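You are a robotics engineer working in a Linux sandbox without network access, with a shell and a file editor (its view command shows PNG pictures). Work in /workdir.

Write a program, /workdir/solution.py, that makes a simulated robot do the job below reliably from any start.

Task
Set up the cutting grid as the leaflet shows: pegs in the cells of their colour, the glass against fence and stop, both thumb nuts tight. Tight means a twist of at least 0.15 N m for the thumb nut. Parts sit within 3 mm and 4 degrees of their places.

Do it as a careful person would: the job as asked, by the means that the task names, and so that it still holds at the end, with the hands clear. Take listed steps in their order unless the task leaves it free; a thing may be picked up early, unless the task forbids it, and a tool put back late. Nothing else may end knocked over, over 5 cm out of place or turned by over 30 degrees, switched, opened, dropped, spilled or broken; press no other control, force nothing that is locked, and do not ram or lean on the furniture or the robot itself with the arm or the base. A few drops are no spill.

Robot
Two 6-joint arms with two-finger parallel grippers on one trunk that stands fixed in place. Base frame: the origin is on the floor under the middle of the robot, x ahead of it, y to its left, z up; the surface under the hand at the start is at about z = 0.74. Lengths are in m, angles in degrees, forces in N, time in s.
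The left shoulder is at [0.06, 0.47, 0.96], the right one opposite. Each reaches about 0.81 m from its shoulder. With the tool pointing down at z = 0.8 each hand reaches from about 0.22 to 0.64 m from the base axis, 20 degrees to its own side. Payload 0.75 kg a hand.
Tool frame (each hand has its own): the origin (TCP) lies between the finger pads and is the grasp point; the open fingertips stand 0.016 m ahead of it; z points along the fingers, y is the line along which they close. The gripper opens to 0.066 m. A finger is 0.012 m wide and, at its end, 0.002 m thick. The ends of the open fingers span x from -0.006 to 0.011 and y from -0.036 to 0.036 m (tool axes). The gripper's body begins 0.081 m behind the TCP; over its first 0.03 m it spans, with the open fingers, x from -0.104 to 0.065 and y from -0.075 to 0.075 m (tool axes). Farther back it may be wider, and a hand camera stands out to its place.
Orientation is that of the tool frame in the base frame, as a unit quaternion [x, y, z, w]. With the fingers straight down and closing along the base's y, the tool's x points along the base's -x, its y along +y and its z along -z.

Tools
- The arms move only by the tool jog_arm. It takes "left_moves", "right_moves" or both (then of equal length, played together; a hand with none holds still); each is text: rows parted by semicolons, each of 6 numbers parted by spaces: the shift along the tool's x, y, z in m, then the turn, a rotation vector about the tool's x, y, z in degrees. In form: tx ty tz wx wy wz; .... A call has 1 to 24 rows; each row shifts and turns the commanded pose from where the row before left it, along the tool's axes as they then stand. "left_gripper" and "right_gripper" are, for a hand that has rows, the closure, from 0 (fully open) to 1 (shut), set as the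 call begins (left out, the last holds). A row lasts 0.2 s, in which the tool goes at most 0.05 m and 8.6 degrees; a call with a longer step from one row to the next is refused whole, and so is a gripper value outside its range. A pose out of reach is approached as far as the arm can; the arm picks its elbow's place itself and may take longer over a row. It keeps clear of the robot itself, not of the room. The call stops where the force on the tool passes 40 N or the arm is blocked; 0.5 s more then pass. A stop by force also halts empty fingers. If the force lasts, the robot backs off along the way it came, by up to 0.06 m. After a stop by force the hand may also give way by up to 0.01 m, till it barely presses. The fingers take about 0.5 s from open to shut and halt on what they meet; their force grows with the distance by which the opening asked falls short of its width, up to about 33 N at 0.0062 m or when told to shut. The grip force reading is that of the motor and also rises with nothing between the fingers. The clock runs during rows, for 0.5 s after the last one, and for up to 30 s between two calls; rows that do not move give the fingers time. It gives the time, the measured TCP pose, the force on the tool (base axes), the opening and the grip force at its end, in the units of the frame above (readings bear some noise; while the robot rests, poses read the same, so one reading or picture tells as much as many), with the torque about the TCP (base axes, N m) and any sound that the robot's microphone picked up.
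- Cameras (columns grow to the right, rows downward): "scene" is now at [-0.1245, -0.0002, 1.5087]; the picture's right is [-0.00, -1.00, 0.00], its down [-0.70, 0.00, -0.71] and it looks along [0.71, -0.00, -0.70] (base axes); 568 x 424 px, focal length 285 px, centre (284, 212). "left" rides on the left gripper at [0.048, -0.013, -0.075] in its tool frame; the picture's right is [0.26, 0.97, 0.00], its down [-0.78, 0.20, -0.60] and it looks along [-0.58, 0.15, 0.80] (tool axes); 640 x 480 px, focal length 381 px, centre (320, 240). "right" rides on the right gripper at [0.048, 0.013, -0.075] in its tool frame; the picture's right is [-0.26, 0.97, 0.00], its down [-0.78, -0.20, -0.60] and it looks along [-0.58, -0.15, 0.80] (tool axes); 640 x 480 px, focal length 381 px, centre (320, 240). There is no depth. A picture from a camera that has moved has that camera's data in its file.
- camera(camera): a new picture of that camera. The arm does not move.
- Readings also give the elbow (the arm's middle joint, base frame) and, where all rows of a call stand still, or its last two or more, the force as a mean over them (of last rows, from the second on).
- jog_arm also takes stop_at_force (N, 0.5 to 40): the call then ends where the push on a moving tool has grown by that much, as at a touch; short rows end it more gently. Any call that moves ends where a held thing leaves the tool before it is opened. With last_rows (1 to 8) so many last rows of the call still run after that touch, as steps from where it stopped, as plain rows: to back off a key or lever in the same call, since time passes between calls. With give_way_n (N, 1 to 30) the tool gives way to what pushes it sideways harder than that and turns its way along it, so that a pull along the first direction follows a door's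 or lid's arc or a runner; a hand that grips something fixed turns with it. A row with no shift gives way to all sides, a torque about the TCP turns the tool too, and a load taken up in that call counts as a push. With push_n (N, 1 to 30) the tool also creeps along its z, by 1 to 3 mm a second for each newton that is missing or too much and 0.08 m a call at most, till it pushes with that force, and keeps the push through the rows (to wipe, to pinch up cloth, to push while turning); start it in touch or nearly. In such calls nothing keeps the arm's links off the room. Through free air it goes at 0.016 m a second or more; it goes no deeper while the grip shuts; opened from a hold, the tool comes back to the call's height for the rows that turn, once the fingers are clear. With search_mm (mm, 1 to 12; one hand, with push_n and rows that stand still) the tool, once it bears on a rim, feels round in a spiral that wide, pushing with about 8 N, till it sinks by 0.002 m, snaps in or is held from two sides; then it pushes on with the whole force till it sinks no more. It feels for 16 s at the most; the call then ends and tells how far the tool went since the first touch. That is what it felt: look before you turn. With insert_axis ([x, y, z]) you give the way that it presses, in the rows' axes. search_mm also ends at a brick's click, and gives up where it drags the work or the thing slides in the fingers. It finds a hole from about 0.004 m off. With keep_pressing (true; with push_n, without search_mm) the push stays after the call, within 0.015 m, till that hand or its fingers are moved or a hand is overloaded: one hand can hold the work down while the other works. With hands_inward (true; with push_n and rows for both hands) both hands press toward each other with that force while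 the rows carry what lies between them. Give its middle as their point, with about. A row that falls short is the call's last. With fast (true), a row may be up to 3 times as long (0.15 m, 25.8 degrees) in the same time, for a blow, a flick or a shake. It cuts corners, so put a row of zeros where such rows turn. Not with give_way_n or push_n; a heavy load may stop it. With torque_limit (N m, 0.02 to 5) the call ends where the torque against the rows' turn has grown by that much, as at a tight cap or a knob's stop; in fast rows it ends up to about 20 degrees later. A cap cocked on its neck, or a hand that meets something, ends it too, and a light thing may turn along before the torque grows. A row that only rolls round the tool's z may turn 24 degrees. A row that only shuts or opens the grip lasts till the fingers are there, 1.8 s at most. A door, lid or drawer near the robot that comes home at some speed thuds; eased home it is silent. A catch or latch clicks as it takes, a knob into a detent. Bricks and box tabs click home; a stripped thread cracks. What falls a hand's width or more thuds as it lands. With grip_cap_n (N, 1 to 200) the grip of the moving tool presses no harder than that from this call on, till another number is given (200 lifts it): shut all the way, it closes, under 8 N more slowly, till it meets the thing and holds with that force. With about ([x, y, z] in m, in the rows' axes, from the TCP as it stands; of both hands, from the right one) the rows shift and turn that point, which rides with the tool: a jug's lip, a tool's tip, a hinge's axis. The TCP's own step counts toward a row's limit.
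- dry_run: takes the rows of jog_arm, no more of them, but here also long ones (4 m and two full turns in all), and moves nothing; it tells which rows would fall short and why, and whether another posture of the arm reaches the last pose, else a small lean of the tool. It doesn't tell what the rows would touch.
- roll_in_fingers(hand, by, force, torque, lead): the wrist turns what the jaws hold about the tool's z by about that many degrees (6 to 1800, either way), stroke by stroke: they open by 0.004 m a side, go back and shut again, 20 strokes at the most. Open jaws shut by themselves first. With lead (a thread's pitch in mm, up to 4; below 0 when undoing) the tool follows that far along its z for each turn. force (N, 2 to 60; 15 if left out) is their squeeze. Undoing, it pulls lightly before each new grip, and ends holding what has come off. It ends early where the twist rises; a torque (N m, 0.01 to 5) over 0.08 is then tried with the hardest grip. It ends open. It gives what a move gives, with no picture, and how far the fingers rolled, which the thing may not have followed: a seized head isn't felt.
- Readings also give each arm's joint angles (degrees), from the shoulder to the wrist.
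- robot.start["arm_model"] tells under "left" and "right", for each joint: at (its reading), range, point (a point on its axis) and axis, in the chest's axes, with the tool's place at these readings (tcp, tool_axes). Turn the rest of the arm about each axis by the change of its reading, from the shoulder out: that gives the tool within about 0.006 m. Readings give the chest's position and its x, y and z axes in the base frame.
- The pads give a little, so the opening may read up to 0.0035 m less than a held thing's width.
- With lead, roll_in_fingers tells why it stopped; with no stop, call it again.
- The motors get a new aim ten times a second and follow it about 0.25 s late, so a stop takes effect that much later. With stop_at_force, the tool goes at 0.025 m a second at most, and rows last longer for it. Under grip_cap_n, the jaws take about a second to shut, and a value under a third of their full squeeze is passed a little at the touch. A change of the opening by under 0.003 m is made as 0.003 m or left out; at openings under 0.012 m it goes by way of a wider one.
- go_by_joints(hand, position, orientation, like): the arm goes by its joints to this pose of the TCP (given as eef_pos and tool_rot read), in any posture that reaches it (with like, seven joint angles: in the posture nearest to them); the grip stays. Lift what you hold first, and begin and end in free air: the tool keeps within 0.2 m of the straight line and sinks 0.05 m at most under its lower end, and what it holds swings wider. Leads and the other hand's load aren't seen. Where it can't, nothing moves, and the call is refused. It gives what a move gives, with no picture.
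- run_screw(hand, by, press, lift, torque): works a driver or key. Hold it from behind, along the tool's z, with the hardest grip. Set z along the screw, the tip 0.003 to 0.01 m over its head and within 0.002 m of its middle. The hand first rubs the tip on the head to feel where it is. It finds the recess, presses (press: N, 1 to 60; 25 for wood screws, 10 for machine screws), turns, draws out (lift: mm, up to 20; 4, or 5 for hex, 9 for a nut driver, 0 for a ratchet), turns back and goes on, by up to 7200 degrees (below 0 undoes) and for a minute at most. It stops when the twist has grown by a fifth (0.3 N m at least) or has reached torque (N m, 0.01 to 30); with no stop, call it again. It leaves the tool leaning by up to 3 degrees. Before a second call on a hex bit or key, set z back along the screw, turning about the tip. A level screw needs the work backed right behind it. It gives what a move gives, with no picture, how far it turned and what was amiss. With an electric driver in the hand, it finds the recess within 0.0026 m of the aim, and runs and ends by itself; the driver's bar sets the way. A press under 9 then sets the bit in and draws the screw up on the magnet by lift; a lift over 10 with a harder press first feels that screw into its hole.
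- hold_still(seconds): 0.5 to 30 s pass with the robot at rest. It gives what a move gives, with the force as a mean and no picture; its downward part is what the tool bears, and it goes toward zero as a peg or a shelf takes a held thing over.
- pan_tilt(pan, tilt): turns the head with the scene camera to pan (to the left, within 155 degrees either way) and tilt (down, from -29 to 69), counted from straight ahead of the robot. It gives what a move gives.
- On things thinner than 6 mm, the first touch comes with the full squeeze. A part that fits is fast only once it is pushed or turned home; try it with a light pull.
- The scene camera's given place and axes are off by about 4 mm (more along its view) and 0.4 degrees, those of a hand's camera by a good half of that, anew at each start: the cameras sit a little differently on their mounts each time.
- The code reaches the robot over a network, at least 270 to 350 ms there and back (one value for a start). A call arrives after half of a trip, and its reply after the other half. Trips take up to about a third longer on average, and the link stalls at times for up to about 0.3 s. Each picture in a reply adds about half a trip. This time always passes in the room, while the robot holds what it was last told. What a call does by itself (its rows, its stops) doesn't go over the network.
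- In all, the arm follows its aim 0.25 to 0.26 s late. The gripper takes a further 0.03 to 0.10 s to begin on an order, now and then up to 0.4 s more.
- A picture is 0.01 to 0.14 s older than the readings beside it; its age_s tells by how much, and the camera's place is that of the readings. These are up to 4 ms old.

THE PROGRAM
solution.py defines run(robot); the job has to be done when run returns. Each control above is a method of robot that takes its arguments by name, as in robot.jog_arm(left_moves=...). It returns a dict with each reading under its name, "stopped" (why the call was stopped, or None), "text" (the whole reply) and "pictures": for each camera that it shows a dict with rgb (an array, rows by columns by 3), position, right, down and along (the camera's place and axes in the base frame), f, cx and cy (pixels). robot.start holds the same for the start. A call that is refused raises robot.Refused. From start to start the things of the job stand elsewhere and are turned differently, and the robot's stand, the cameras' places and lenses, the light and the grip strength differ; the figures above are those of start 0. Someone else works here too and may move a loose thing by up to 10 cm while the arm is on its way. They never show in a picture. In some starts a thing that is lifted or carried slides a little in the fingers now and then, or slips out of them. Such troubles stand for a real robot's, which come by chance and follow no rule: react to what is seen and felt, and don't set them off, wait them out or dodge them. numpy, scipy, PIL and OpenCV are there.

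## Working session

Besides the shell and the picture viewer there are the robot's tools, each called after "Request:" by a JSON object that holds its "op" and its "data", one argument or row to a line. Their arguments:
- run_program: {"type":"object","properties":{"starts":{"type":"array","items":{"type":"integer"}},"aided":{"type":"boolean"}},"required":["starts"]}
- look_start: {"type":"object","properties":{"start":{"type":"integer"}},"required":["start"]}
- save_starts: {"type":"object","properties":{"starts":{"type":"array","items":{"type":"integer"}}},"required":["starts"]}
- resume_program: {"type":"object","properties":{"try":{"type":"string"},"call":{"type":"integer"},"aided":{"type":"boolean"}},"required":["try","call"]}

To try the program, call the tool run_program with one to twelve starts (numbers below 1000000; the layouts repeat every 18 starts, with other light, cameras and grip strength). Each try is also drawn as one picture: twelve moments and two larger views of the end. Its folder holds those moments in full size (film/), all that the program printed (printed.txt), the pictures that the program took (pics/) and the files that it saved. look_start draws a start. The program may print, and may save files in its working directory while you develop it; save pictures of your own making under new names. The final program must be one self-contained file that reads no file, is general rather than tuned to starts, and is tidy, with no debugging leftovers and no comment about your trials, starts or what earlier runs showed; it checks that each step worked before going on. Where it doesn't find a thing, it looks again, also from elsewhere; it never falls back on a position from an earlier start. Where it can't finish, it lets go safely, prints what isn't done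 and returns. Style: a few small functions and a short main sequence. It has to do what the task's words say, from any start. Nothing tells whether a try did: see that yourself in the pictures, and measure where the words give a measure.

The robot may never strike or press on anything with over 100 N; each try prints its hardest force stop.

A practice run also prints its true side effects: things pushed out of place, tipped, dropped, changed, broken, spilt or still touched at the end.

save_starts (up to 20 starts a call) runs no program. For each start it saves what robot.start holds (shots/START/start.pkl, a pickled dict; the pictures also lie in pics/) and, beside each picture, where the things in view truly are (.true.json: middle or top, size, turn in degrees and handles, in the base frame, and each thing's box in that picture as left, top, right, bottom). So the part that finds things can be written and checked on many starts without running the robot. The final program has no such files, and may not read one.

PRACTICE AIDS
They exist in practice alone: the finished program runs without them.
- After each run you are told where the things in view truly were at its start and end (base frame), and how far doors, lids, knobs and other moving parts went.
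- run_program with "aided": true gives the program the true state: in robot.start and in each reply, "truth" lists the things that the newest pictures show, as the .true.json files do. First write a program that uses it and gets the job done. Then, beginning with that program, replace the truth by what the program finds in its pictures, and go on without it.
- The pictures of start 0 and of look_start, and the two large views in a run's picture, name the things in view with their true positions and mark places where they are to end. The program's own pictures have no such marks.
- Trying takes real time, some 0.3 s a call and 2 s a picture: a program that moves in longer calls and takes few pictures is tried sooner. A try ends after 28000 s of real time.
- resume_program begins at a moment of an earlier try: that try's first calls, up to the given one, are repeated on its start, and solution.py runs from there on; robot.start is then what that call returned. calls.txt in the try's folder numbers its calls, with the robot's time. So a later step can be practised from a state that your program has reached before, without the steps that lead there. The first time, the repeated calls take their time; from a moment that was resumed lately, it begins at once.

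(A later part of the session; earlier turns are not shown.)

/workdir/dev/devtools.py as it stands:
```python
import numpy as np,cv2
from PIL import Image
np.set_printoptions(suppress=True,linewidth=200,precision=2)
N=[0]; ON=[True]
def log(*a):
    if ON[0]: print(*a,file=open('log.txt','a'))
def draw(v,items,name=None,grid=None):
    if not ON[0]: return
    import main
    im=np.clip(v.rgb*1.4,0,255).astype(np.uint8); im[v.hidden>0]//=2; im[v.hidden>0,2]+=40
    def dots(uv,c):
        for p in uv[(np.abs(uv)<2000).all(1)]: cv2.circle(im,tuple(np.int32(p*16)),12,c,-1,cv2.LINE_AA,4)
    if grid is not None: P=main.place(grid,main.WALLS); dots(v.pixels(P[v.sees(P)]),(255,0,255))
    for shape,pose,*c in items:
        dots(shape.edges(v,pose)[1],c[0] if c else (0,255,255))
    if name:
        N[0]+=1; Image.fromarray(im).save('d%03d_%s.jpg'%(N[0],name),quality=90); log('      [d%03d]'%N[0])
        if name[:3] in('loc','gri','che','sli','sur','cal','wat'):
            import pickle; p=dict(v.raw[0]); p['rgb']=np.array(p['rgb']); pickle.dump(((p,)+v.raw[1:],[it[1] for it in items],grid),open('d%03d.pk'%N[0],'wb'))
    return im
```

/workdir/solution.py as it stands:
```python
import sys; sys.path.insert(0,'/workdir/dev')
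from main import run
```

```bash
cd /workdir/dev; ls; wc -l src/*.py; cat build.sh; cat src/k_plan.py
```

```text
__pycache__
build.sh
cal0.pkl
cal12.pkl
cal4.pkl
cal5.pkl
cn
common.py
dbg.py
devtools.py
ed.py
kin.py
lay.py
lg
lib0.py
ls_
main.py
plot.py
sheet0.png
sheet1.png
sheet2.png
show.py
src
t1.py
t10.py
t11.py
t12.py
t13.py
t14.py
t15.py
t16.py
t17.py
t2.py
t20.py
t21.py
t22.py
t23.py
t24.py
t3.py
t30.py
t31.py
t4.py
t5.py
t6.py
t7.py
t8.py
t9.py
v.png
v2.png
vis0.py
x1.py
x2.py
   87 src/a_base.py
  184 src/b_arm.py
  103 src/c_view.py
   98 src/d_grid.py
  112 src/e_parts.py
   87 src/f_cal.py
  155 src/g_hand.py
   55 src/h_drag.py
  187 src/i_fit.py
  153 src/j_scene.py
  212 src/k_plan.py
 1433 total
#!/bin/bash
# builds dev/main.py (with #DEV lines); "final" also writes a clean /workdir/solution.py
cd /workdir/dev; cat src/*.py > main.py
if [ "$1" = final ]; then grep -v '#DEV$' main.py > /workdir/solution.py; fi
# ---------------------------------------------------------------- planning

FARTHEST = 0.56                                          # an arm that reaches farther is too straight for fine work
LEAN = {"stop": 10, "fence": 10, "foot": 10, "glass": 30, "bar": 20, "nut": 0}   # most pitch for fitting, degrees


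def strain(arm, points, margin=0.0):
    """How far these points lie outside the range in which the arm does fine work."""
    return (np.maximum(norm((points - arm.shoulder)[..., :2]) - FARTHEST + margin, 0)
            + np.maximum(arm.least_x() + 0.006 + margin - points[..., 0], 0))


def choose_job(bench, names):
    """The hardest of these places, with the part and the arm that suit it best."""
    def effort(name, pose, arm):
        there, here = (norm((p[:3, 3] - arm.shoulder)[:2]) for p in (bench.grid @ PLACES[name], pose))
        return there + 0.1 * here + 5 * max(here - FARTHEST, 0) * (arm is not bench.nearest(pose))

    if not any(kind == kind_of(name) for kind, _ in bench.loose for name in names):
        bench.scan(kind_of(names[0]))
    jobs = [min(options, key=lambda job: effort(*job)) for name in names
            if (options := [(name, pose, arm) for kind, pose in bench.loose if kind == kind_of(name) for arm in bench.arms])]
    return max(jobs, key=lambda job: effort(*job))


def in_the_way(grid, shift, points):
    """For each point: whether the sliding grid would come too close to it."""
    local = place(inverse(grid), points - np.linspace(0, 1, 9)[:, None, None] * shift)
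    distance = (np.abs(local[..., :2]) - GRID_HALF).max(-1)
    return distance.min(0) < np.minimum(distance[0], 0.025) - 0.003


def plan_slide(bench, name, part, arm):
    """The shift that brings this place, and the next ones if it can, within reach; and the parts in its way."""
    shifts = lattice(0.24, 0.008)
    others = [(kind, pose) for kind, pose in bench.loose if pose is not part]
    costs = 0.1 * norm(shifts) + 5 * strain(arm, (bench.grid @ PLACES[name])[:3, 3] + shifts, 0.015)
    for k, later in enumerate(n for n in PLACES if n != name and n not in bench.seated):
        arms = [bench.nearest(pose) for kind, pose in others if kind == kind_of(later)] or bench.arms
        strains = np.min([strain(a, (bench.grid @ PLACES[later])[:3, 3] + shifts, 0.01) for a in arms], 0)
        costs += 1.5 * 0.7**k * np.minimum(strains, 0.02)
    overhang = bench.edge - 0.015 - place(bench.grid, GRID.solids[0])[:, 0].min()
    good = (strain(arm, (bench.grid @ PLACES[name])[:3, 3] + shifts, 0.004) == 0) & (shifts[:, 0] > min(overhang, -MM))
    movable = [(kind, pose) for kind, pose in bench.loose if kind != "glass" and not on_grid(bench.grid, pose[:3, 3])]
    plans = []
    for cost, shift in zip(costs[good], shifts[good]):
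        if not in_the_way(bench.grid, shift, bench.fixed).any():
            blocking = [(kind, pose) for kind, pose in movable
                        if in_the_way(bench.grid, shift, place(pose, SHAPES[kind].points[::8])).any()]
            plans.append((cost + 0.05 * len(blocking), shift, blocking))
    if not plans:
        raise Trouble("there is no room to slide the grid within reach")
    return min(plans, key=lambda plan: plan[0])[1:]


def choose_walls(bench, shift):
    """The arm and the free cell by which the grid slides most easily."""
    parts = [(kind_of(name), bench.grid @ PLACES[name]) for name in bench.seated] + bench.loose
    taken = np.concatenate([place(pose, SHAPES[kind].points) for kind, pose in parts])[:, :2]
    grasps = [wall_grasp(i, j, turn * DEG) for i in range(1, COLUMNS - 1) for j in range(1, ROWS - 1)
              if norm(taken - place(bench.grid, cell(i, j))[:2]).min() > 0.036 for turn in range(0, 360, 90)]

    def comfort(option):
        arm, tool = option[0], bench.grid @ option[1]
        return min(arm.ease(tool), arm.ease(shifted(tool, shift)), 20 * DEG) - 0.5 * norm(option[1][:2, 3])

    return max(itertools.product(bench.arms, grasps), key=comfort)


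def grasps_of(kind):
    """Ways to take a part, each with what speaks against it and the turns of its place that it fits."""
    turns = {"nut": range(0, 360, 30), "foot": range(0, 360, 90), "stop": range(0, 360, 90)}.get(kind, (0, 180))
    offsets = {"fence": (-14, -30), "glass": (-10, 10, -25, 25, -40, 40), "bar": (0, -20, 20, -40, 40)}.get(kind, (0,))
    for turn, pitch, offset in itertools.product(turns, range(-30, 50, 10), offsets):
        along = offset * MM * np.cos(turn * DEG)
        fits = abs(pitch) <= LEAN[kind] and (kind == "nut" or turn % 180 == 0)
        flips = [0] if kind == "nut" else [0 if along > 0 else np.pi] if kind == "glass" else [0, np.pi]
        yield grasp_pose(kind, turn * DEG, pitch * DEG, along), abs(pitch) / 10 + (offset / 25)**2, flips * fits


def choose_grasp(bench, arm, kind, pose, target=None):
    """The best grasp, and the target as it suits that grasp; None if the part has to be set down nearer first."""
    def awkwardness(tool):
        q = arm.joints(tool)
        return (max(45 - q[2] / DEG, 0)**2 / 60 + 100 * max(0.04 - bench.headroom(tool), 0) + 0.2 * abs(q[5])
                + (1000 * (0.1 - arm.ease(tool)) if arm.ease(tool) < 0 else 0))

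    options = []
    for grasp, cost, flips in grasps_of(kind):
        cost += awkwardness(pose @ grasp)
        options.append((cost + (50 if kind == "glass" else 3), grasp, None))
        for turned in [target @ flat(0, 0, 0, flip) for flip in flips if target is not None]:
            options.append((cost + (kind != "nut") * awkwardness(bench.grid @ turned @ grasp), grasp, turned))
    cost, grasp, target = min(options, key=lambda option: option[0])
    log('  grasp', round(cost, 1), 'along', round(grasp[0, 3], 3), 'pitch', round(np.arccos(-grasp[2, 2]) / DEG), arm.joints(pose @ grasp) / DEG, None if target is None else arm.joints(bench.grid @ target @ grasp) / DEG, round(bench.headroom(pose @ grasp), 3))  #DEV
    if cost > 50:
        raise Trouble(f"the {kind} is out of reach")
    return grasp, target


def free_spot(bench, held):
    """A clear spot within good reach on the arm's side of the table, off the grid's way."""
    arm, (length, width, _) = held.arm, held.shape.size
    spots, spine = MAP[::3, ::3].reshape(-1, 3), np.outer(np.linspace(-0.5, 0.5, 9), (length - width, 0, 0))
    costs = (norm(spots[:, :2] - (0.42, arm.sign * 0.48)) + 3 * strain(arm, spots, 0.02)
             + np.maximum(0.12 - (np.abs(place(inverse(bench.grid), spots)[:, :2]) - GRID_HALF).max(1), 0))
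    options = []
    for heading in range(-90, 91, 15):
        turned = flat(0, 0, 0, heading * DEG - yaw_of(inverse(held.hold) @ DOWN))
        rooms = on_map(bench.room, spots[:, None] + place(turned, spine)).min(1) - width / 2
        options += [(cost + 10 * max(0.035 - room, 0) + abs(heading) / 2000, shifted(turned, spot))
                    for spot, cost, room in zip(spots, costs, rooms) if room > 0.012 and cost < 0.6]
    for _, pose in sorted(options, key=lambda option: option[0]):
        if arm.ease(held.tool_for(pose)) > 3 * DEG and bench.headroom(held.tool_for(pose)) > 0.03:
            return pose
    return held.origin


# ---------------------------------------------------------------- the job

STAGES = (["stop", "fence"], ["foot 1", "foot 2"], ["glass"], ["bar"], ["nut 1", "nut 2"])


def fetch(bench, arm, kind, pose, target=None):
    """Look at a part from above and pick it up; also the target as it suits the grasp."""
    heights = [DECK] + [DECK - 0.01] * (kind in ("stop", "fence", "foot")) if on_grid(bench.grid, pose[:3, 3]) else (
        [TABLE] + [REST] * (kind == "glass"))
    sight = pose[:3, 3] - bench.eye
    guesses = [shifted(pose, sight * (height - pose[2, 3]) / sight[2]) for height in heights]
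    rise(arm)
    arm.go(viewpoint(arm, pose[:3, 3]), within=1)
    bench.doubted.append(pose[:3, 3])
    pose = locate(arm.look(), kind, guesses, 0.03, (30 if kind in ("stop", "foot") else 15) * DEG)
    bench.doubted.pop()
    grasp, target = choose_grasp(bench, arm, kind, pose, target)
    return pick_up(arm, kind, pose, grasp), target


def put_aside(bench, held):
    """Put the part on a free spot, or the glass back on its rest."""
    rested = held.kind == "glass" and held.origin[2, 3] > REST - MM
    log('===== aside', held.kind, rested, None if rested else free_spot(bench, held)[:2, 3])  #DEV
    set_down(held, held.origin if rested else free_spot(bench, held))


def empty_hands(bench):
    """Put down what is still carried and take both arms away."""
    for arm in bench.arms:
        if arm.held and arm.width > 0.008:
            put_aside(bench, arm.held)
        park(arm)


def bring_grid(bench, name, part, arm):
    """Slide the grid so that the arm reaches this place, or first clear a part out of its way."""
    shift, blocking = plan_slide(bench, name, part, arm)
    log('===== slide', shift, 'from', bench.grid[:2, 3].round(3), 'blocking', [k for k, _ in blocking])  #DEV
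    if blocking:
        kind, pose = blocking[0]
        put_aside(bench, fetch(bench, bench.nearest(pose), kind, pose)[0])
    else:
        slide_grid(bench, *choose_walls(bench, shift), shift)


def advance(bench, stage):
    """Look at the table and take one step toward filling the places of this stage."""
    empty_hands(bench)
    bench.survey()
    if bench.fitter:
        name, part, arm = bench.seated[-1], None, bench.fitter
    else:
        name, part, arm = choose_job(bench, [name for name in stage if name not in bench.seated])
    log('===== job', name, arm.side, None if part is None else part[:2, 3].round(3), (bench.grid @ PLACES[name])[:2, 3].round(3))  #DEV
    if strain(arm, (bench.grid @ PLACES[name])[:3, 3]) > 0:
        return bring_grid(bench, name, part, arm)
    measure_grid(bench, arm)
    if not bench.fitter:
        held, target = fetch(bench, arm, kind_of(name), part, PLACES[name])
        if target is None:
            return put_aside(bench, held)
        {"glass": lay_glass, "nut": start_nut}.get(held.kind, insert)(bench, held, target)
        bench.seated, bench.fitter = bench.seated + [name], arm
    finish(bench)


def persist(bench, step, done):
    """Repeat a step until it is done or has failed too often."""
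    troubles = 0
    for _ in range(24):
        if done() or troubles > 7:
            break
        try:
            step()
        except (Trouble, bench.robot.Refused) as trouble:
            print("Trouble:", trouble)
            log('TROUBLE', trouble)  #DEV
            troubles += 1
    return done()


def run(robot):
    bench = Bench(robot)
    robot.pan_tilt(pan=0, tilt=52)
    going = persist(bench, bench.calibrate, lambda: bench.grid is not None)
    for stage in STAGES:
        import dbg; dbg.save(bench, stage)  #DEV
        going = going and persist(bench, lambda: advance(bench, stage),
                                  lambda: set(stage) <= set(bench.seated) and not bench.fitter)
    persist(bench, lambda: empty_hands(bench), lambda: all(arm.parked for arm in bench.arms))
    bench.view()  #DEV
    left = [name for name in PLACES if name not in bench.seated] + bench.seated[-1:] * bool(bench.fitter)
    print("Not done: " + ", ".join(left) if left else "The cutting grid is set up.")
```

```bash
cd /workdir/dev; cat src/a_base.py src/b_arm.py src/c_view.py
```

```text
"""Set up the glass cutting grid as its leaflet shows.

Both arms first calibrate themselves on the grid's lattice. Each part is then found by
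the scene camera, measured by a hand camera, measured again in the fingers and steered
onto its place. Poses are 4x4 matrices; lengths are in m and angles in radians.
"""
import itertools

import cv2
import numpy as np
from scipy.ndimage import map_coordinates
from scipy.optimize import least_squares
from scipy.spatial.transform import Rotation

MM, DEG = 0.001, np.pi / 180
UP = np.array([0.0, 0.0, 1.0])
TABLE = 0.74
from devtools import log, draw  #DEV


class Trouble(Exception):
    """A step did not work out; the scene has to be looked at again."""


# ---------------------------------------------------------------- geometry

def frame(position=(0, 0, 0), rotation=np.eye(3)):
    pose = np.eye(4)
    pose[:3, :3], pose[:3, 3] = rotation, position
    return pose


def spin(axis, angle):
    """Rotation matrix about axis 0, 1 or 2."""
    c, s, i, j = np.cos(angle), np.sin(angle), (axis + 1) % 3, (axis + 2) % 3
    matrix = np.eye(3)
    matrix[i, i], matrix[i, j], matrix[j, i], matrix[j, j] = c, -s, s, c
    return matrix


def flat(x, y, z, yaw=0.0):
    return frame((x, y, z), spin(2, yaw))


def nudge(step):
    """Pose from a shift and a rotation vector."""
    return frame(step[:3], cv2.Rodrigues(np.array(step[3:], float))[0])


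def inverse(pose):
    return frame(-pose[:3, :3].T @ pose[:3, 3], pose[:3, :3].T)


def gap(a, b):
    """Shift and rotation vector that lead from pose b to pose a, in base axes."""
    return np.r_[a[:3, 3] - b[:3, 3], Rotation.from_matrix(a[:3, :3] @ b[:3, :3].T).as_rotvec()]


def place(pose, points):
    return np.asarray(points) @ pose[:3, :3].T + pose[:3, 3]


def shifted(pose, shift):
    return frame(pose[:3, 3] + shift, pose[:3, :3])


def yaw_of(pose):
    return np.arctan2(pose[1, 0], pose[0, 0])


def wrap(angle, period=2 * np.pi):
    return (angle + period / 2) % period - period / 2


def norm(vector):
    return np.linalg.norm(vector, axis=-1)


def pointing(heading, pitch=0.0):
    """Tool orientation: camera facing the heading, fingers leaning that way by pitch."""
    return spin(2, heading) @ spin(1, np.pi - pitch)


def corners(low, high):
    return np.array(list(itertools.product(*zip(low, high))), float)


# ---------------------------------------------------------------- arms

TIP = 0.016                                              # fingertips ahead of the TCP
HEEL, TOE = 0.009, -0.005                                 # their two corners along the tool's x
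OPEN = 0.066
DOWN = frame(rotation=pointing(0))
NEAREST = 0.24                                           # x at which the gripper meets the robot's deck
LENS = np.array([47.7, -12.5, -75.0]) * MM               # the left hand's camera in its tool frame
PLAY = np.array([[-0.12, -2.0, -0.6, -0.1, -0.12, -0.15],   # command minus joint angle at
                 [0.12, -0.1, 0.0, 0.1, 0.12, 0.15]]) * DEG   # which a joint moves down / up
SLACK = np.array([0.03, 0.04, 0.05, 0.1, 0.1, 0.15]) * DEG   # errors not worth a correction


class Arm:
    """One arm: kinematics, calibration and moves that make up for joint friction."""

    def __init__(self, robot, side):
        self.robot, self.side = robot, side
        self.sign = 1 if side == "left" else -1
        model = robot.start["arm_model"][side]
        points = np.array(model["point"] + [model["tcp"]])[[1, 3, 5, 7]]
        self.shoulder = points[0] + robot.start["chest position"]
        self.links = norm(np.diff(points, axis=0))
        self.offsets, self.mount = np.zeros(6), np.eye(4)
        picture = robot.start["pictures"][side]
        self.read(robot.start)
        tool, camera = self.forward(self.q), camera_pose(picture)
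        self.lens = frame(LENS * [1, self.sign, 1], tool[:3, :3].T @ camera[:3, :3])
        self.bias = gap(camera, tool @ self.lens)[:3]
        self.white = white_level(picture)
        self.aim, self.play, self.held, self.parked = self.q.copy(), PLAY.copy(), None, False

    def forward(self, q):
        upper = spin(2, q[0]) @ spin(1, q[1])
        fore = upper @ spin(1, q[2])
        hand = fore @ spin(2, q[3]) @ spin(1, q[4]) @ spin(2, q[5])
        return frame(self.shoulder + self.links @ [upper[:, 2], fore[:, 2], hand[:, 2]], hand)

    def joints(self, pose):
        upper, fore, hand = self.links
        x, y, z = wrist = pose[:3, 3] - hand * pose[:3, 2] - self.shoulder
        elbow = np.arccos(np.clip((wrist @ wrist - upper**2 - fore**2) / (2 * upper * fore), -1, 1))
        lift = np.arctan2(np.hypot(x, y), z) - np.arctan2(fore * np.sin(elbow), upper + fore * np.cos(elbow))
        waist = np.arctan2(y, x)
        r = (spin(2, waist) @ spin(1, lift + elbow)).T @ pose[:3, :3]
        return np.array([waist, lift, elbow, np.arctan2(r[1, 2], r[0, 2]),
                         np.arccos(np.clip(r[2, 2], -1, 1)), np.arctan2(r[2, 1], -r[2, 0])])

    def ease(self, pose):
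        """Angle by which the tightest joint stays inside its useful range."""
        q = self.joints(pose) - self.offsets
        room = place(self.forward(q), (0, 0, -0.1))[0] - NEAREST
        return min(q[2] - 22 * DEG, 140 * DEG - q[2], 75 * DEG - abs(q[3]),
                   q[4] - 20 * DEG, 115 * DEG - q[4], 160 * DEG - abs(q[5]), 15 * room)

    def least_x(self):
        """How near the tool truly comes to the robot, which keeps clear of itself by its readings."""
        q = self.joints(frame((NEAREST, 0, 0.8), pointing(0)))
        return place(self.forward(q + self.offsets), (0, 0, -0.1))[0]

    def bearing(self, point):
        return np.arctan2(point[1] - self.shoulder[1], point[0] - self.shoulder[0])

    @property
    def pose(self):
        return self.forward(self.q + self.offsets)

    def read(self, reply):
        rotation = Rotation.from_quat(reply[self.side + "_tool_rot"]).as_matrix()
        self.q = self.joints(frame(reply[self.side + "_eef_pos"], rotation))
        self.force = np.array(reply[self.side + "_wrist_force"])
        self.width = reply[self.side + "_width"]
        self.twist = reply[self.side + "_ft_torque"][2]
        self.posture = list(reply[self.side + "_joint angles"])

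    def jog(self, path, **options):
        """Command these joint vectors, one row each. False if the arm was stopped."""
        poses, self.parked = [self.forward(q) for q in [self.aim, *path]], False
        steps = [gap(inverse(a) @ b, np.eye(4)) for a, b in zip(poses, poses[1:])]
        rows = [" ".join(f"{v:.6f}" for v in (*s[:3], *s[3:] / DEG)) for s in steps]
        for first in range(0, len(rows), 24):
            reply = self.robot.jog_arm(**{self.side + "_moves": ";".join(rows[first:first + 24])}, **options)
            self.read(reply)
            print(self.side, len(rows), 'aim', (np.array(path[-1]) / DEG).round(2), 'lag', ((path[-1] - self.q) / DEG).round(2), (self.pose[:3, 3] / MM).round(1), self.force, self.twist, self.width, options, reply['stopped'], reply['text'][reply['text'].index('head pan'):].split('\n')[1:], file=open('jog.txt', 'a'))  #DEV
            if reply["stopped"] or "out of reach" in reply["text"]:
                self.aim = self.q.copy()
                return False
            self.aim = np.array(path[:first + 24][-1])
        return True

    def line(self, first, last, step):
        """Joint vectors that take the TCP straight from first to last, within the arm's reach."""
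        begin, end = self.forward(first)[:3, 3], self.forward(last)[:3, 3]
        turn = np.abs(last - first)
        angle = min(turn.sum(), turn[[0, 3, 5]].sum() + abs((last - first)[[1, 2, 4]].sum()) + turn[4])
        count = int(max(norm(end - begin) / step, angle / (7.5 * DEG))) + 1
        path = []
        for share in np.arange(1, count) / count:
            pose = self.forward(first + share * (last - first))
            pose[:3, 3] = begin + share * (end - begin)
            wrist = pose[:3, 3] - self.links[2] * pose[:3, 2] - self.shoulder
            excess = max(norm(wrist) - 0.99 * self.links[:2].sum(), 0)
            path.append(self.joints(shifted(pose, -excess * wrist * [1, 1, 0] / norm(wrist[:2]))))
        return path + [last]

    def move(self, pose, step=0.035, **options):
        """One straight move, each joint commanded as far ahead as its friction needs."""
        before, goal = self.q, self.joints(pose) - self.offsets
        way, lag = goal - before, self.aim - before
        low, high = self.play + np.outer([0.12, -0.12], self.play[1] - self.play[0])
        lead = np.where(way > 0, np.maximum(high, lag), np.minimum(low, lag))
        lead = np.where(np.abs(way) > 1.5 * DEG, np.where(way > 0, self.play[1], self.play[0]), lead)
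        first, aim = (np.where(np.abs(way) > SLACK, q + lead, self.aim) for q in (before, goal))
        if not self.jog(self.line(self.aim, first, 0.03) + self.line(first, aim, step) + [aim] * 2, **options):
            return False
        for j in (1, 2):
            if abs(way[j]) > 1.5 * DEG and abs(self.q[j] - goal[j]) < 1.2 * DEG:
                self.play[int(way[j] > 0), j] += 0.7 * (goal[j] - self.q[j])
        return True

    def slopes(self):
        """Change of the fingertips' x, y, z and yaw with each joint."""
        tips = [self.forward(self.q + 1e-4 * row) @ frame((0, 0, TIP)) for row in np.eye(7, 6)]
        return np.array([gap(tip, tips[6])[[0, 1, 2, 5]] for tip in tips[:6]]).T / 1e-4

    def sink(self, depth, aside=(0, 0, 0)):
        """Command the fingertips down and aside (x, y, yaw), sparing the sticky waist and elbow."""
        slopes, step = self.slopes(), np.zeros(6)
        step[[1, 3, 4, 5]] = np.linalg.solve(slopes[:, [1, 3, 4, 5]], np.insert(np.float64(aside), 2, -depth))
        if depth >= 0 and step[1] < SLACK[1]:
            step[1], step[3:] = 0, np.linalg.solve(slopes[[0, 1, 3], 3:], aside)
        first = self.aim.copy()
        if step[1] > 0:
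            first[1] = max(first[1], self.q[1] + self.play[1, 1] - 0.25 * DEG)
        self.jog([first] + self.line(first, first + step, 0.003) + [first + step] * 2)

    def trim(self, pose):
        """A small step toward a pose that is no higher than the tool."""
        miss = gap(pose @ frame((0, 0, TIP)), self.pose @ frame((0, 0, TIP)))
        self.sink(max(-miss[2], 0), miss[[0, 1, 5]])

    def circle(self, first, last, twist, depth=0.0):
        """Wrist spiral between these radii, twisting to and fro and sinking by that depth."""
        share = np.arange(1, 22) / 21
        angles, radii = share * 6 * np.pi, first + share * (last - first)
        steps = np.c_[radii * np.cos(angles), radii * np.sin(angles), -depth * share, twist * np.sin(angles * 1.4)]
        steps = np.r_[steps, [(0, 0, -depth, 0)] * 2]
        path, slopes = np.tile(self.aim, (len(steps), 1)), self.slopes()
        path[:, [1, 3, 4, 5]] += np.linalg.solve(slopes[:, [1, 3, 4, 5]], steps.T).T
        self.jog(list(path))

    def reset(self, pose):
        """Go to a pose by an absolute order, so that the command is known exactly again."""
        aim = self.joints(pose) - self.offsets
        order = self.forward(aim)
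        self.read(self.robot.go_by_joints(hand=self.side, position=order[:3, 3].tolist(), like=self.posture,
                                          orientation=Rotation.from_matrix(order[:3, :3]).as_quat().tolist()))
        self.aim = aim

    def go(self, pose, within=0.004, tries=6, **options):
        """Move through free air and correct until the TCP is that close."""
        for _ in range(tries):
            if not self.move(pose, **options):
                raise Trouble(f"the {self.side} arm was stopped on its way")
            miss = gap(pose, self.pose)
            if norm(miss[:3]) < within and norm(miss[3:]) < max(within * 6, 0.3 * DEG):
                break

    def grip(self, width, rows=4, **options):
        closure = float(np.clip(1 - width / OPEN, 0, 1))
        self.jog([self.aim] * rows, **{self.side + "_gripper": closure}, **options)

    def roll(self, angle, step=22 * DEG, wait=0, **options):
        """Turn the last joint alone to this angle. False if the twist stopped it."""
        angles = np.linspace(self.aim[5], angle, int(abs(angle - self.aim[5]) / step) + 2)[1:]
        return self.jog([self.aim] * wait + [np.r_[self.aim[:5], a] for a in angles], **options)

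    def look(self):
        picture = self.robot.camera(camera=self.side)["pictures"][self.side]
        q = self.joints(shifted(camera_pose(picture), -self.bias) @ inverse(self.lens))
        self.q, tool = q, self.forward(q + self.offsets)
        return View(picture, tool @ self.lens @ self.mount, self.white, tool, self.width)


# ---------------------------------------------------------------- pictures

PALETTE = {"table": (-0.27, -0.18), "grey": (0, 0), "wood": (0.28, -0.36), "red": (0.9, -0.09),
           "yellow": (0.15, -0.9), "blue": (-0.37, 0.54), "teal": (-1.0, 0)}   # log R/G and log B/G
FINGER = np.r_[corners((-6, 0, 16), (11, 6, 16)), corners((-15, 0, -70), (25, 36, -36))] * MM


def camera_pose(picture):
    axes = np.c_[picture["right"], picture["down"], picture["along"]]
    return frame(picture["position"], Rotation.from_matrix(axes).as_matrix())


def white_level(picture):
    """Log colour that a grey as bright as the green table has in this camera."""
    level = np.log(cv2.GaussianBlur(np.float32(picture["rgb"]), (0, 0), 1) + 8).reshape(-1, 3)
    green = (level[:, 1] - level[:, [0, 2]].max(1)) * (level[:, 1] > 4)
    return np.median(level[green > max(0.08, np.quantile(green, 0.97) / 2)], 0) - np.insert(PALETTE["table"], 1, 0)


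class View:
    """A picture with the pose of its camera and a mask of what the fingers hide."""

    def __init__(self, picture, camera, white, tool=None, width=0):
        self.rgb = cv2.GaussianBlur(np.float32(picture["rgb"]), (0, 0), 0.7 if tool is not None else 0.4)
        self.focal, self.centre = picture["f"], np.array([picture["cx"], picture["cy"]]) - 0.5
        self.camera, self.tool = camera, tool
        self.raw = (picture, camera, white, tool, width)  #DEV
        level = np.float32(np.log(self.rgb + 8) - white)
        self.light, tint = level.mean(2), level[..., ::2] - level[..., 1:2]
        self.unlike = {name: norm(tint - np.float32(value)) for name, value in PALETTE.items()}
        self.hidden = np.zeros(self.light.shape, np.uint8)
        if tool is not None:
            fingers = [place(tool, (FINGER + [0, width / 2, 0]) * [1, side, 1]) for side in (1, -1)]
            near = cv2.dilate(self.cover(fingers), np.ones((25, 25)))
            dull = self.like("grey") + self.like("table") + self.like("wood") > 0.5
            dark = cv2.morphologyEx(np.uint8(dull & (self.light < -0.4)), cv2.MORPH_CLOSE, np.ones((3, 3)))
            self.hidden = cv2.dilate(cv2.morphologyEx(dark, cv2.MORPH_OPEN, np.ones((7, 7))) & near, np.ones((7, 7)))

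    def like(self, colour, rivals=PALETTE):
        """Map from 0 to 1 of how surely each pixel has this colour and not a rival one."""
        rival = np.min([self.unlike[name] for name in rivals if name != colour], 0)
        return np.clip(0.5 + 4 * (rival - self.unlike[colour]), 0, 1)

    def pixels(self, points):
        local = place(inverse(self.camera), points)
        return self.focal * local[..., :2] / np.maximum(local[..., 2:], 0.002) + self.centre

    def ground(self, uv, height):
        """Points at this height that these pixels show."""
        rays = np.c_[(uv - self.centre) / self.focal, np.ones(len(uv))] @ self.camera[:3, :3].T
        return self.camera[:3, 3] + rays * (height - self.camera[2, 3]) / np.minimum(rays[:, 2:], -1e-3)

    def cover(self, solids):
        """Mask of the pixels that these convex solids cover."""
        mask = np.zeros(self.light.shape, np.uint8)
        for points in solids:
            cv2.fillConvexPoly(mask, cv2.convexHull(np.int32(self.pixels(points) * 16)), 1, shift=4)
        return mask

    def sample(self, image, points):
        return pick(image, self.pixels(points))

    def clear(self, uv):
        inside = (uv > 3).all(-1) & (uv < np.array(self.hidden.shape[::-1]) - 4).all(-1)
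        return inside & (pick(self.hidden, uv, 0) == 0)

    def sees(self, points):
        return self.clear(self.pixels(points))

    def rates(self, pose, points, directions):
        """Picture normals of edges of a model, and their pixel shift per nudge of its pose."""
        local = place(inverse(self.camera) @ pose, points)
        rotation = (inverse(self.camera) @ pose)[:3, :3]
        plane = np.cross(local, directions @ rotation.T)
        plane /= np.maximum(norm(plane[:, :2]), 1e-9)[:, None]
        pull = self.focal / local[:, 2:] * plane @ rotation
        return plane[:, :2], np.c_[pull, np.cross(points, pull)]


def pick(image, uv, order=1):
    if image.ndim == 3:
        return np.stack([pick(image[..., k], uv, order) for k in range(image.shape[2])], -1)
    return map_coordinates(image, [uv[..., 1], uv[..., 0]], order=order, mode="nearest")


def peak(response, offsets):
    """Place and height of the maximum in each row, between the samples."""
    k = np.clip(response.argmax(1), 1, len(offsets) - 2)
    left, top, right = (response[np.arange(len(k)), k + d] for d in (-1, 0, 1))
    between = np.clip((left - right) / np.minimum(2 * (left - 2 * top + right), -1e-9), -1, 1)
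    return offsets[k] + between * (offsets[1] - offsets[0]), top * (top >= np.maximum(left, right))


def robust_step(rates, shifts, weights, scale, stiffness, home):
    """Nudge that explains most of the pixel shifts, held by springs toward the nudge home."""
    step = np.zeros(6)
    for width in (1, 1, 0.6, 0.4, 0.4):
        w = weights / (1 + ((shifts - rates @ step) / np.maximum(scale * width, 0.5))**2)**2
        step = np.linalg.solve(rates.T @ (rates * w[:, None]) + np.diag(stiffness),
                               rates.T @ (w * shifts) + stiffness * home)
    return step
```

```bash
cd /workdir/dev; cat src/d_grid.py src/e_parts.py src/f_cal.py
```

```text
# ---------------------------------------------------------------- the grid

PITCH, WALL, COLUMNS, ROWS = 0.018, 0.002, 16, 12
DECK = TABLE + 0.016                                     # the grid's frame lies on its top
GRID_HALF = np.array([COLUMNS, ROWS]) * PITCH / 2 + WALL / 2
MARKED = {"red": [(1, 3), (5, 3)], "yellow": [(1, 5), (1, 6)], "blue": [(7, 1), (8, 1), (7, 10), (8, 10)]}


def cell(i, j):
    return np.stack(np.broadcast_arrays((i - (COLUMNS - 1) / 2) * PITCH, (j - (ROWS - 1) / 2) * PITCH, 0.0), -1)


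def wall_points():
    """Points on the middle of the walls' tops, with the direction of their wall."""
    rows = [(*cell(i + a, j + b), *direction)
            for along in (-0.22, 0, 0.22)
            for a, b, direction in ((-0.5, along, (0, 1, 0)), (along, -0.5, (1, 0, 0)))
            for i in range(COLUMNS + direction[1]) for j in range(ROWS + direction[0])]
    return np.array(rows)[:, :3], np.array(rows)[:, 3:]


WALLS, WALL_WAYS = wall_points()


def snap_to_walls(view, pose, chosen, reach, guess, stiffness):
    """One fitting step of the chosen wall points to bright bands in the picture."""
    points, ways = WALLS[chosen], WALL_WAYS[chosen]
    across = np.cross(ways, UP)
    rates = view.rates(pose, points, ways)[1]
    scale = np.sum(rates[:, :3] * across, 1)
    offsets, blur = np.linspace(-reach, reach, 25), np.maximum(0.4 * MM, 1 / np.abs(scale))[:, None]

    def level(shift):
        return view.sample(view.light, place(pose, points[:, None] + across[:, None] * (offsets + shift)[..., None]))

    rise, fall = (np.maximum(level(s * (WALL / 2 - blur)) - level(s * (WALL / 2 + blur)), 0) for s in (-1, 1))
    shifts, strength = peak(np.sqrt(rise * fall), offsets)
    step = robust_step(rates, shifts * scale, strength > 0.12, np.abs(scale) * reach / 2,
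                       stiffness, gap(inverse(pose) @ guess, np.eye(4)))
    return pose @ nudge(step), (strength > 0.12) & (np.abs(shifts * scale - rates @ step) < 0.8)


def match_cells(view, pose, clear, most):
    """Shift the lattice by whole cells so that its outline and colours fit; also the misfit.

    A seated peg hides its cell, but shows the same colour a little higher.
    """
    i, j = np.mgrid[-3:COLUMNS + 3, -3:ROWS + 3]
    points = place(pose, cell(i, j))
    seen, table = clear(points), view.sample(view.like("table"), points) > 0.4
    likes = {colour: view.like(colour, ["grey", "table", "teal", *MARKED]) for colour in MARKED}
    low, high = ({colour: view.sees(p) & (view.sample(likes[colour], p) > 0.4) for colour in MARKED}
                 for p in (points, points + 0.013 * UP))

    def misfit(shift, doubt):
        a, b = i - shift[0], j - shift[1]
        within = (a >= 0) & (a < COLUMNS) & (b >= 0) & (b < ROWS)
        marks = [(colour, (a == m) & (b == n)) for colour in MARKED for m, n in MARKED[colour]]
        wrong = sum(4 * (at & seen & ~low[colour]).sum() for colour, at in marks) + (seen & table & within).sum()
        right = sum((at & (low[colour] | high[colour])).sum() for colour, at in marks)
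        return wrong + doubt * (0.3 * (seen & ~table & ~within).sum() + norm(shift) - 2 * right)

    shift = min(itertools.product(range(-most, most + 1), repeat=2), key=lambda s: misfit(s, 1))
    return pose @ flat(shift[0] * PITCH, shift[1] * PITCH, 0), misfit(shift, 0)


def fit_grid(view, guess, solids=(), cells=0, near=False):
    """The grid's pose from the lattice that these solids leave in sight; None if it doesn't fit.

    The guess may be off by so many whole cells; a near one is trusted for height and tilt.
    """
    covered = cv2.dilate(view.cover(solids), np.ones((9, 9)))

    def clear(points):
        return view.sees(points) & (pick(covered, view.pixels(points), 0) == 0)

    seen = clear(place(guess, WALLS))
    if seen.sum() < 40:
        return None
    uv = view.pixels(place(guess, WALLS[seen]))
    seed = WALLS[seen][norm(uv - np.median(uv, 0)).argmin()]
    distance = norm(WALLS - seed)
    patch = WALLS[seen & (distance < 0.05)]
    span = np.arange(-9, 9, 1.5) * MM
    tried = [guess @ flat(*seed + [x, y, 0], turn * DEG) @ frame(-seed)
             for x in span for y in span for turn in ((-2, 0, 2) if near else (-6, -3, 0, 3, 6))]
    pose = tried[view.sample(view.light, np.array([place(t, patch) for t in tried])).mean(1).argmax()]
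    springs = np.array([1e4, 1e4, 1e6, 4e4, 4e4, 4e3] if near else [1e4] * 3 + [4e3] * 3)
    for radius, reach in ((45, 4), (60, 4), (80, 4), (110, 4), (150, 4), (400, 3), (400, 2)):
        chosen = clear(place(pose, WALLS)) & (distance < radius * MM)
        pose, good = snap_to_walls(view, pose, chosen, reach * MM, guess, springs)
    pose, misfit = match_cells(view, pose, clear, cells)
    for reach in (2, 1.2, 1):
        pose, good = snap_to_walls(view, pose, clear(place(pose, WALLS)), reach * MM, pose, springs / 100)
    log('   grid fit', good.sum(), len(good), 'misfit', round(misfit, 1), (gap(pose, guess) / ([MM] * 3 + [DEG] * 3)).round(1))  #DEV
    return pose if good.sum() > 30 and good.mean() > 0.6 and misfit < 7 else None


# ---------------------------------------------------------------- the parts

def box(length, width, low, high, x=0):
    return np.array([(1, 1), (-1, 1), (-1, -1), (1, -1)]) * [length / 2, width / 2] + [x, 0], low, high


def disc(diameter, low, high, x=0):
    angles = (np.arange(12) + 0.5) * 30 * DEG
    return np.c_[np.cos(angles), np.sin(angles)] * diameter / 2 + [x, 0], low, high


class Shape:
    """Upright prisms in mm, the origin under their middle: their edges, and what else they hide."""

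    def __init__(self, colour, prisms, holes=(), extras=(), rounding=0.8):
        self.colour, self.rounding = colour, rounding * MM
        self.solids = [np.array([(*p, z) for p in ring for z in (low, high)]) * MM
                       for ring, low, high in (*prisms, *extras)]
        self.size = np.ptp(np.concatenate(self.solids), axis=0)
        rows = []
        for k, (ring, low, high) in enumerate([*prisms, *((ring[::-1], low, high) for ring, low, high in holes)]):
            ring = np.c_[ring, np.zeros(len(ring))]
            sides = np.cross(np.roll(ring, -1, 0) - ring, UP)
            sides /= norm(sides)[:, None]
            for a, b, side, before in zip(ring, np.roll(ring, -1, 0), sides, np.roll(sides, 1, 0)):
                for p, q, other in ((a + high * UP, b + high * UP, UP), (a + low * UP, b + low * UP, -UP),
                                    (a + low * UP, a + high * UP, before)):
                    count = int(norm(q - p) / 1.5 + 0.5)
                    rows += [(*(p + (q - p) * (n + 0.5) / count) * MM, *side, *other, high - low < 1, k >= len(prisms))
                             for n in range(count)]
        rows = np.array(rows)
        self.points, self.faces = rows[:, :3], rows[:, 3:9].reshape(-1, 2, 3)
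        self.flat, self.hole = rows[:, 9] > 0, rows[:, 10] > 0

    def edges(self, view, pose):
        """The outline: model points, their pixels, normals pointing off the part, and rates.

        Edges of faces that are seen nearly edge-on are left out: such faces mirror the room.
        """
        sight = place(inverse(pose), view.camera[:3, 3]) - self.points
        facing = np.einsum("nkd,nd->nk", self.faces, sight) / norm(sight)[:, None]
        normals, rates = view.rates(pose, self.points, np.cross(self.faces[:, 0], self.faces[:, 1]))
        outward = np.sign(np.sum(rates[:, :3] * self.faces[np.arange(len(facing)), facing.argmin(1)], 1))[:, None]
        normals, rates, uv = normals * outward, rates * outward, view.pixels(place(pose, self.points))
        covered = pick(view.cover([place(pose, solid) for solid in self.solids]), uv + 2.5 * normals, 0) > 0
        rim = (facing.max(1) > GRAZING) & ((facing.min(1) < 0) | self.flat) & (self.hole | ~covered)
        keep = rim & (sight @ pose[:3, :3].T @ view.camera[:3, 2] < -0.02)
        inset = self.rounding * (np.abs(facing).sum(1) / np.maximum(norm(facing), 1e-6) - 1) * norm(rates[:, :3])
        return self.points[keep], (uv - normals * inset[:, None])[keep], normals[keep], rates[keep]


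GRAZING = 0.25
PEG = 15.2
SHAPES = {
    "stop": Shape("yellow", [box(40, 18, 10, 26), box(PEG, PEG, 1, 10, -9), box(PEG, PEG, 1, 10, 9)]),
    "fence": Shape("red", [box(100, 18, 10, 24), box(PEG, PEG, 1, 10, -36), box(PEG, PEG, 1, 10, 36)]),
    "foot": Shape("blue", [box(40, 22, 10, 22), box(PEG, PEG, 1, 10, -9), box(PEG, PEG, 1, 10, 9)], extras=[disc(6, 22, 35)]),
    "glass": Shape("teal", [box(170, 50, 0, 3)], rounding=0),
    "bar": Shape("grey", [box(194, 24, 13.9, 14)], holes=[disc(7, 13.9, 14, -81), disc(7, 13.9, 14, 81)], rounding=0),
    "nut": Shape("grey", [disc(28, 4, 16)], holes=[disc(6.5, 15.9, 16)]),
}


def search(view, shape, like, poses, shifts, margin=2 * MM):
    """Of these poses, each with these shifts, the one whose outline best parts like from unlike."""
    best, found = -1, poses[0]
    for pose in poses:
        points, _, normals, rates = shape.edges(view, pose)
        chosen = slice(None, None, max(len(points) // 60, 1) if len(shifts) > 100 else 1)
        uv = view.pixels(place(pose, points[chosen]) + shifts[:, None])
        across = normals[chosen] * np.maximum(margin * norm(rates[chosen, :3]), 1)[:, None]
        seen = view.clear(uv)
        contrast = pick(like, uv - across) - pick(like, uv + across)
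        scores = np.sum(contrast * seen, 1) / np.maximum(seen.sum(1), 0.5 * len(across) + 1)
        if scores.max() > best:
            best, found = scores.max(), shifted(pose, shifts[scores.argmax()])
    return found, best


def find_edges(view, colour, uv, normals, reach):
    """For each pixel: how far along its normal the colour ends, and whether it does so there."""
    like, offsets, ahead = view.like(colour), np.arange(-reach, reach + 0.1, 0.5), normals[:, None]
    uv = uv[:, None] + ahead * offsets[:, None]
    inner, outer = pick(view.rgb, uv - ahead), pick(view.rgb, uv + ahead)
    strength = (norm(inner - outer) / (norm(inner + outer) + 60) * pick(like, uv - 3 * ahead)
                * (1 - 0.8 * pick(like, uv + 3 * ahead)))
    shifts, strength = peak(strength, offsets)
    return shifts, strength > 0.012


def refine(view, shape, guess):
    """Fit the outline of an upright part at the height of the guess; also the share that fits."""
    pose, stiffness = guess, np.array([1e5, 1e5, 4e10, 1e8, 1e8, 4])
    for reach in (10, 10, 7, 5, 3, 3, 2, 2):
        _, uv, normals, rates = shape.edges(view, pose)
        shifts, found = find_edges(view, shape.colour, uv, normals, reach)
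        found &= view.clear(uv + normals * shifts[:, None])
        step = robust_step(rates, shifts, found, reach / 1.5, stiffness, gap(inverse(pose) @ guess, np.eye(4)))
        pose = pose @ nudge(step)
    seen = view.clear(uv)
    return pose, np.sum(seen & found & (np.abs(shifts - rates @ step) < 1.2)) / max(seen.sum(), 25)


def find_hole(view, nut, radius=0.005):
    """Middle of the dark hole in the top of a nut that is near this pose, and how dark it is."""
    spots = lattice(radius, 0.0002) + 0.016 * UP
    ring = np.c_[disc(2, 0, 0)[0], np.zeros(12)]
    depth = sum(sign * view.sample(view.light, place(nut, spots[:, None] + size * MM * ring)).mean(1) / 2
                for size, sign in ((2.2, -1), (2.9, -1), (3.6, 1), (4.3, 1)))
    return place(nut, spots[depth.argmax()]), depth.max()


# ---------------------------------------------------------------- calibration

TRAVEL = TABLE + 0.10                                    # TCP height between places


def solve_calibration(arms, shots, grid):
    """Joint offsets, camera mounts and grid pose that explain the shots; also the worst miss."""
    spread = np.r_[np.tile(np.r_[[3 * DEG] * 6, 2 * MM, 2 * MM, 4 * MM, [0.3 * DEG] * 3], 2), 0.02, 0.02, 0.1]

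    def misses(x):
        values = x * spread
        for arm, own in zip(arms, values[:24].reshape(2, 12)):
            arm.offsets, arm.mount = own[:6], nudge(own[6:])
        pose = grid @ flat(*values[24:26], 0, values[26])
        errors = [gap(pose @ seen @ inverse(arm.lens @ arm.mount), arm.forward(q + arm.offsets))
                  for arm, q, seen in shots]
        return np.array(errors) / ([0.5 * MM] * 3 + [0.1 * DEG] * 3), pose

    best = least_squares(lambda x: np.r_[misses(x)[0].ravel(), x], np.zeros(27), method="lm").x
    errors, pose = misses(best)
    return pose, np.abs(errors).max()


def viewpoint(arm, target, height=TABLE + 0.14, turn=0.0, pitch=0.0):
    """A reachable tool pose at that height whose camera looks at the target, or near it."""
    rotation = pointing(arm.bearing(target) + turn, pitch)
    lens = frame(rotation=rotation) @ arm.lens
    depth = (target[2] - height - lens[2, 3]) / lens[2, 2]
    pose = frame(target - depth * lens[:3, 2] - lens[:3, 3], rotation)
    back = (arm.shoulder - pose[:3, 3]) * [1, 1, 0]
    for _ in range(30):
        if arm.joints(pose)[2] > 35 * DEG:
            break
        pose = shifted(pose, 0.01 * back / norm(back))
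    return shifted(pose, (max(NEAREST + 0.02 - place(pose, (0, 0, -0.1))[0], 0), 0, 0))


def rise(arm):
    """Up to travel height."""
    if arm.pose[2, 3] < TRAVEL - 0.01:
        arm.move(shifted(arm.pose, (TRAVEL - arm.pose[2, 3]) * UP), step=0.02)


def let_go(arm, room=0.012):
    """Open the fingers a little and lift them off."""
    if 0.008 < arm.width < OPEN - 0.004:
        arm.grip(min(arm.width + room, OPEN), rows=5)
    arm.held = None
    rise(arm)
    if arm.width < OPEN - 0.004:
        arm.grip(OPEN)


def park(arm):
    """Open the hand and take it out of the way of the head's camera and of the other arm."""
    if not arm.parked:
        pose = frame((0.27, arm.sign * 0.56, 1.0), pointing(0))
        let_go(arm)
        arm.go(pose, within=1)
        arm.reset(pose)
        arm.parked = True


def calibrate(arms, grid):
    """Look at the grid from many postures with each arm; the grid's pose."""
    shots = []
    for arm in arms:
        arm.offsets, arm.mount = np.zeros(6), np.eye(4)
    for arm in arms:
        missed = 0
        for height, turn, pitch in ((0.95, 0, 0), (0.93, -35, -15), (0.88, -70, 0), (0.86, -30, 20), (0.85, 0, 0),
                                    (0.86, 0, 25), (0.86, 35, 15), (0.88, 70, -5), (0.88, 20, -20)):
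            arm.go(viewpoint(arm, grid[:3, 3], height, arm.sign * turn * DEG, pitch * DEG), within=1)
            view = arm.look()
            pose = fit_grid(view, grid, cells=3)
            draw(view, [], 'cal', pose) if pose is None else None  #DEV
            worst, missed = 0, missed + (pose is None)
            if pose is not None:
                shots.append((arm, arm.q, inverse(pose) @ view.camera))
                grid, worst = solve_calibration(arms, shots, grid)
                log('  cal', arm.side, round(worst, 1), (arm.offsets / DEG).round(2), grid[:2, 3].round(4), round(yaw_of(grid) / DEG, 2))  #DEV
            if worst > 6 or missed > 2:
                raise Trouble("the pictures of the grid do not agree")
        park(arm)
    return grid
```

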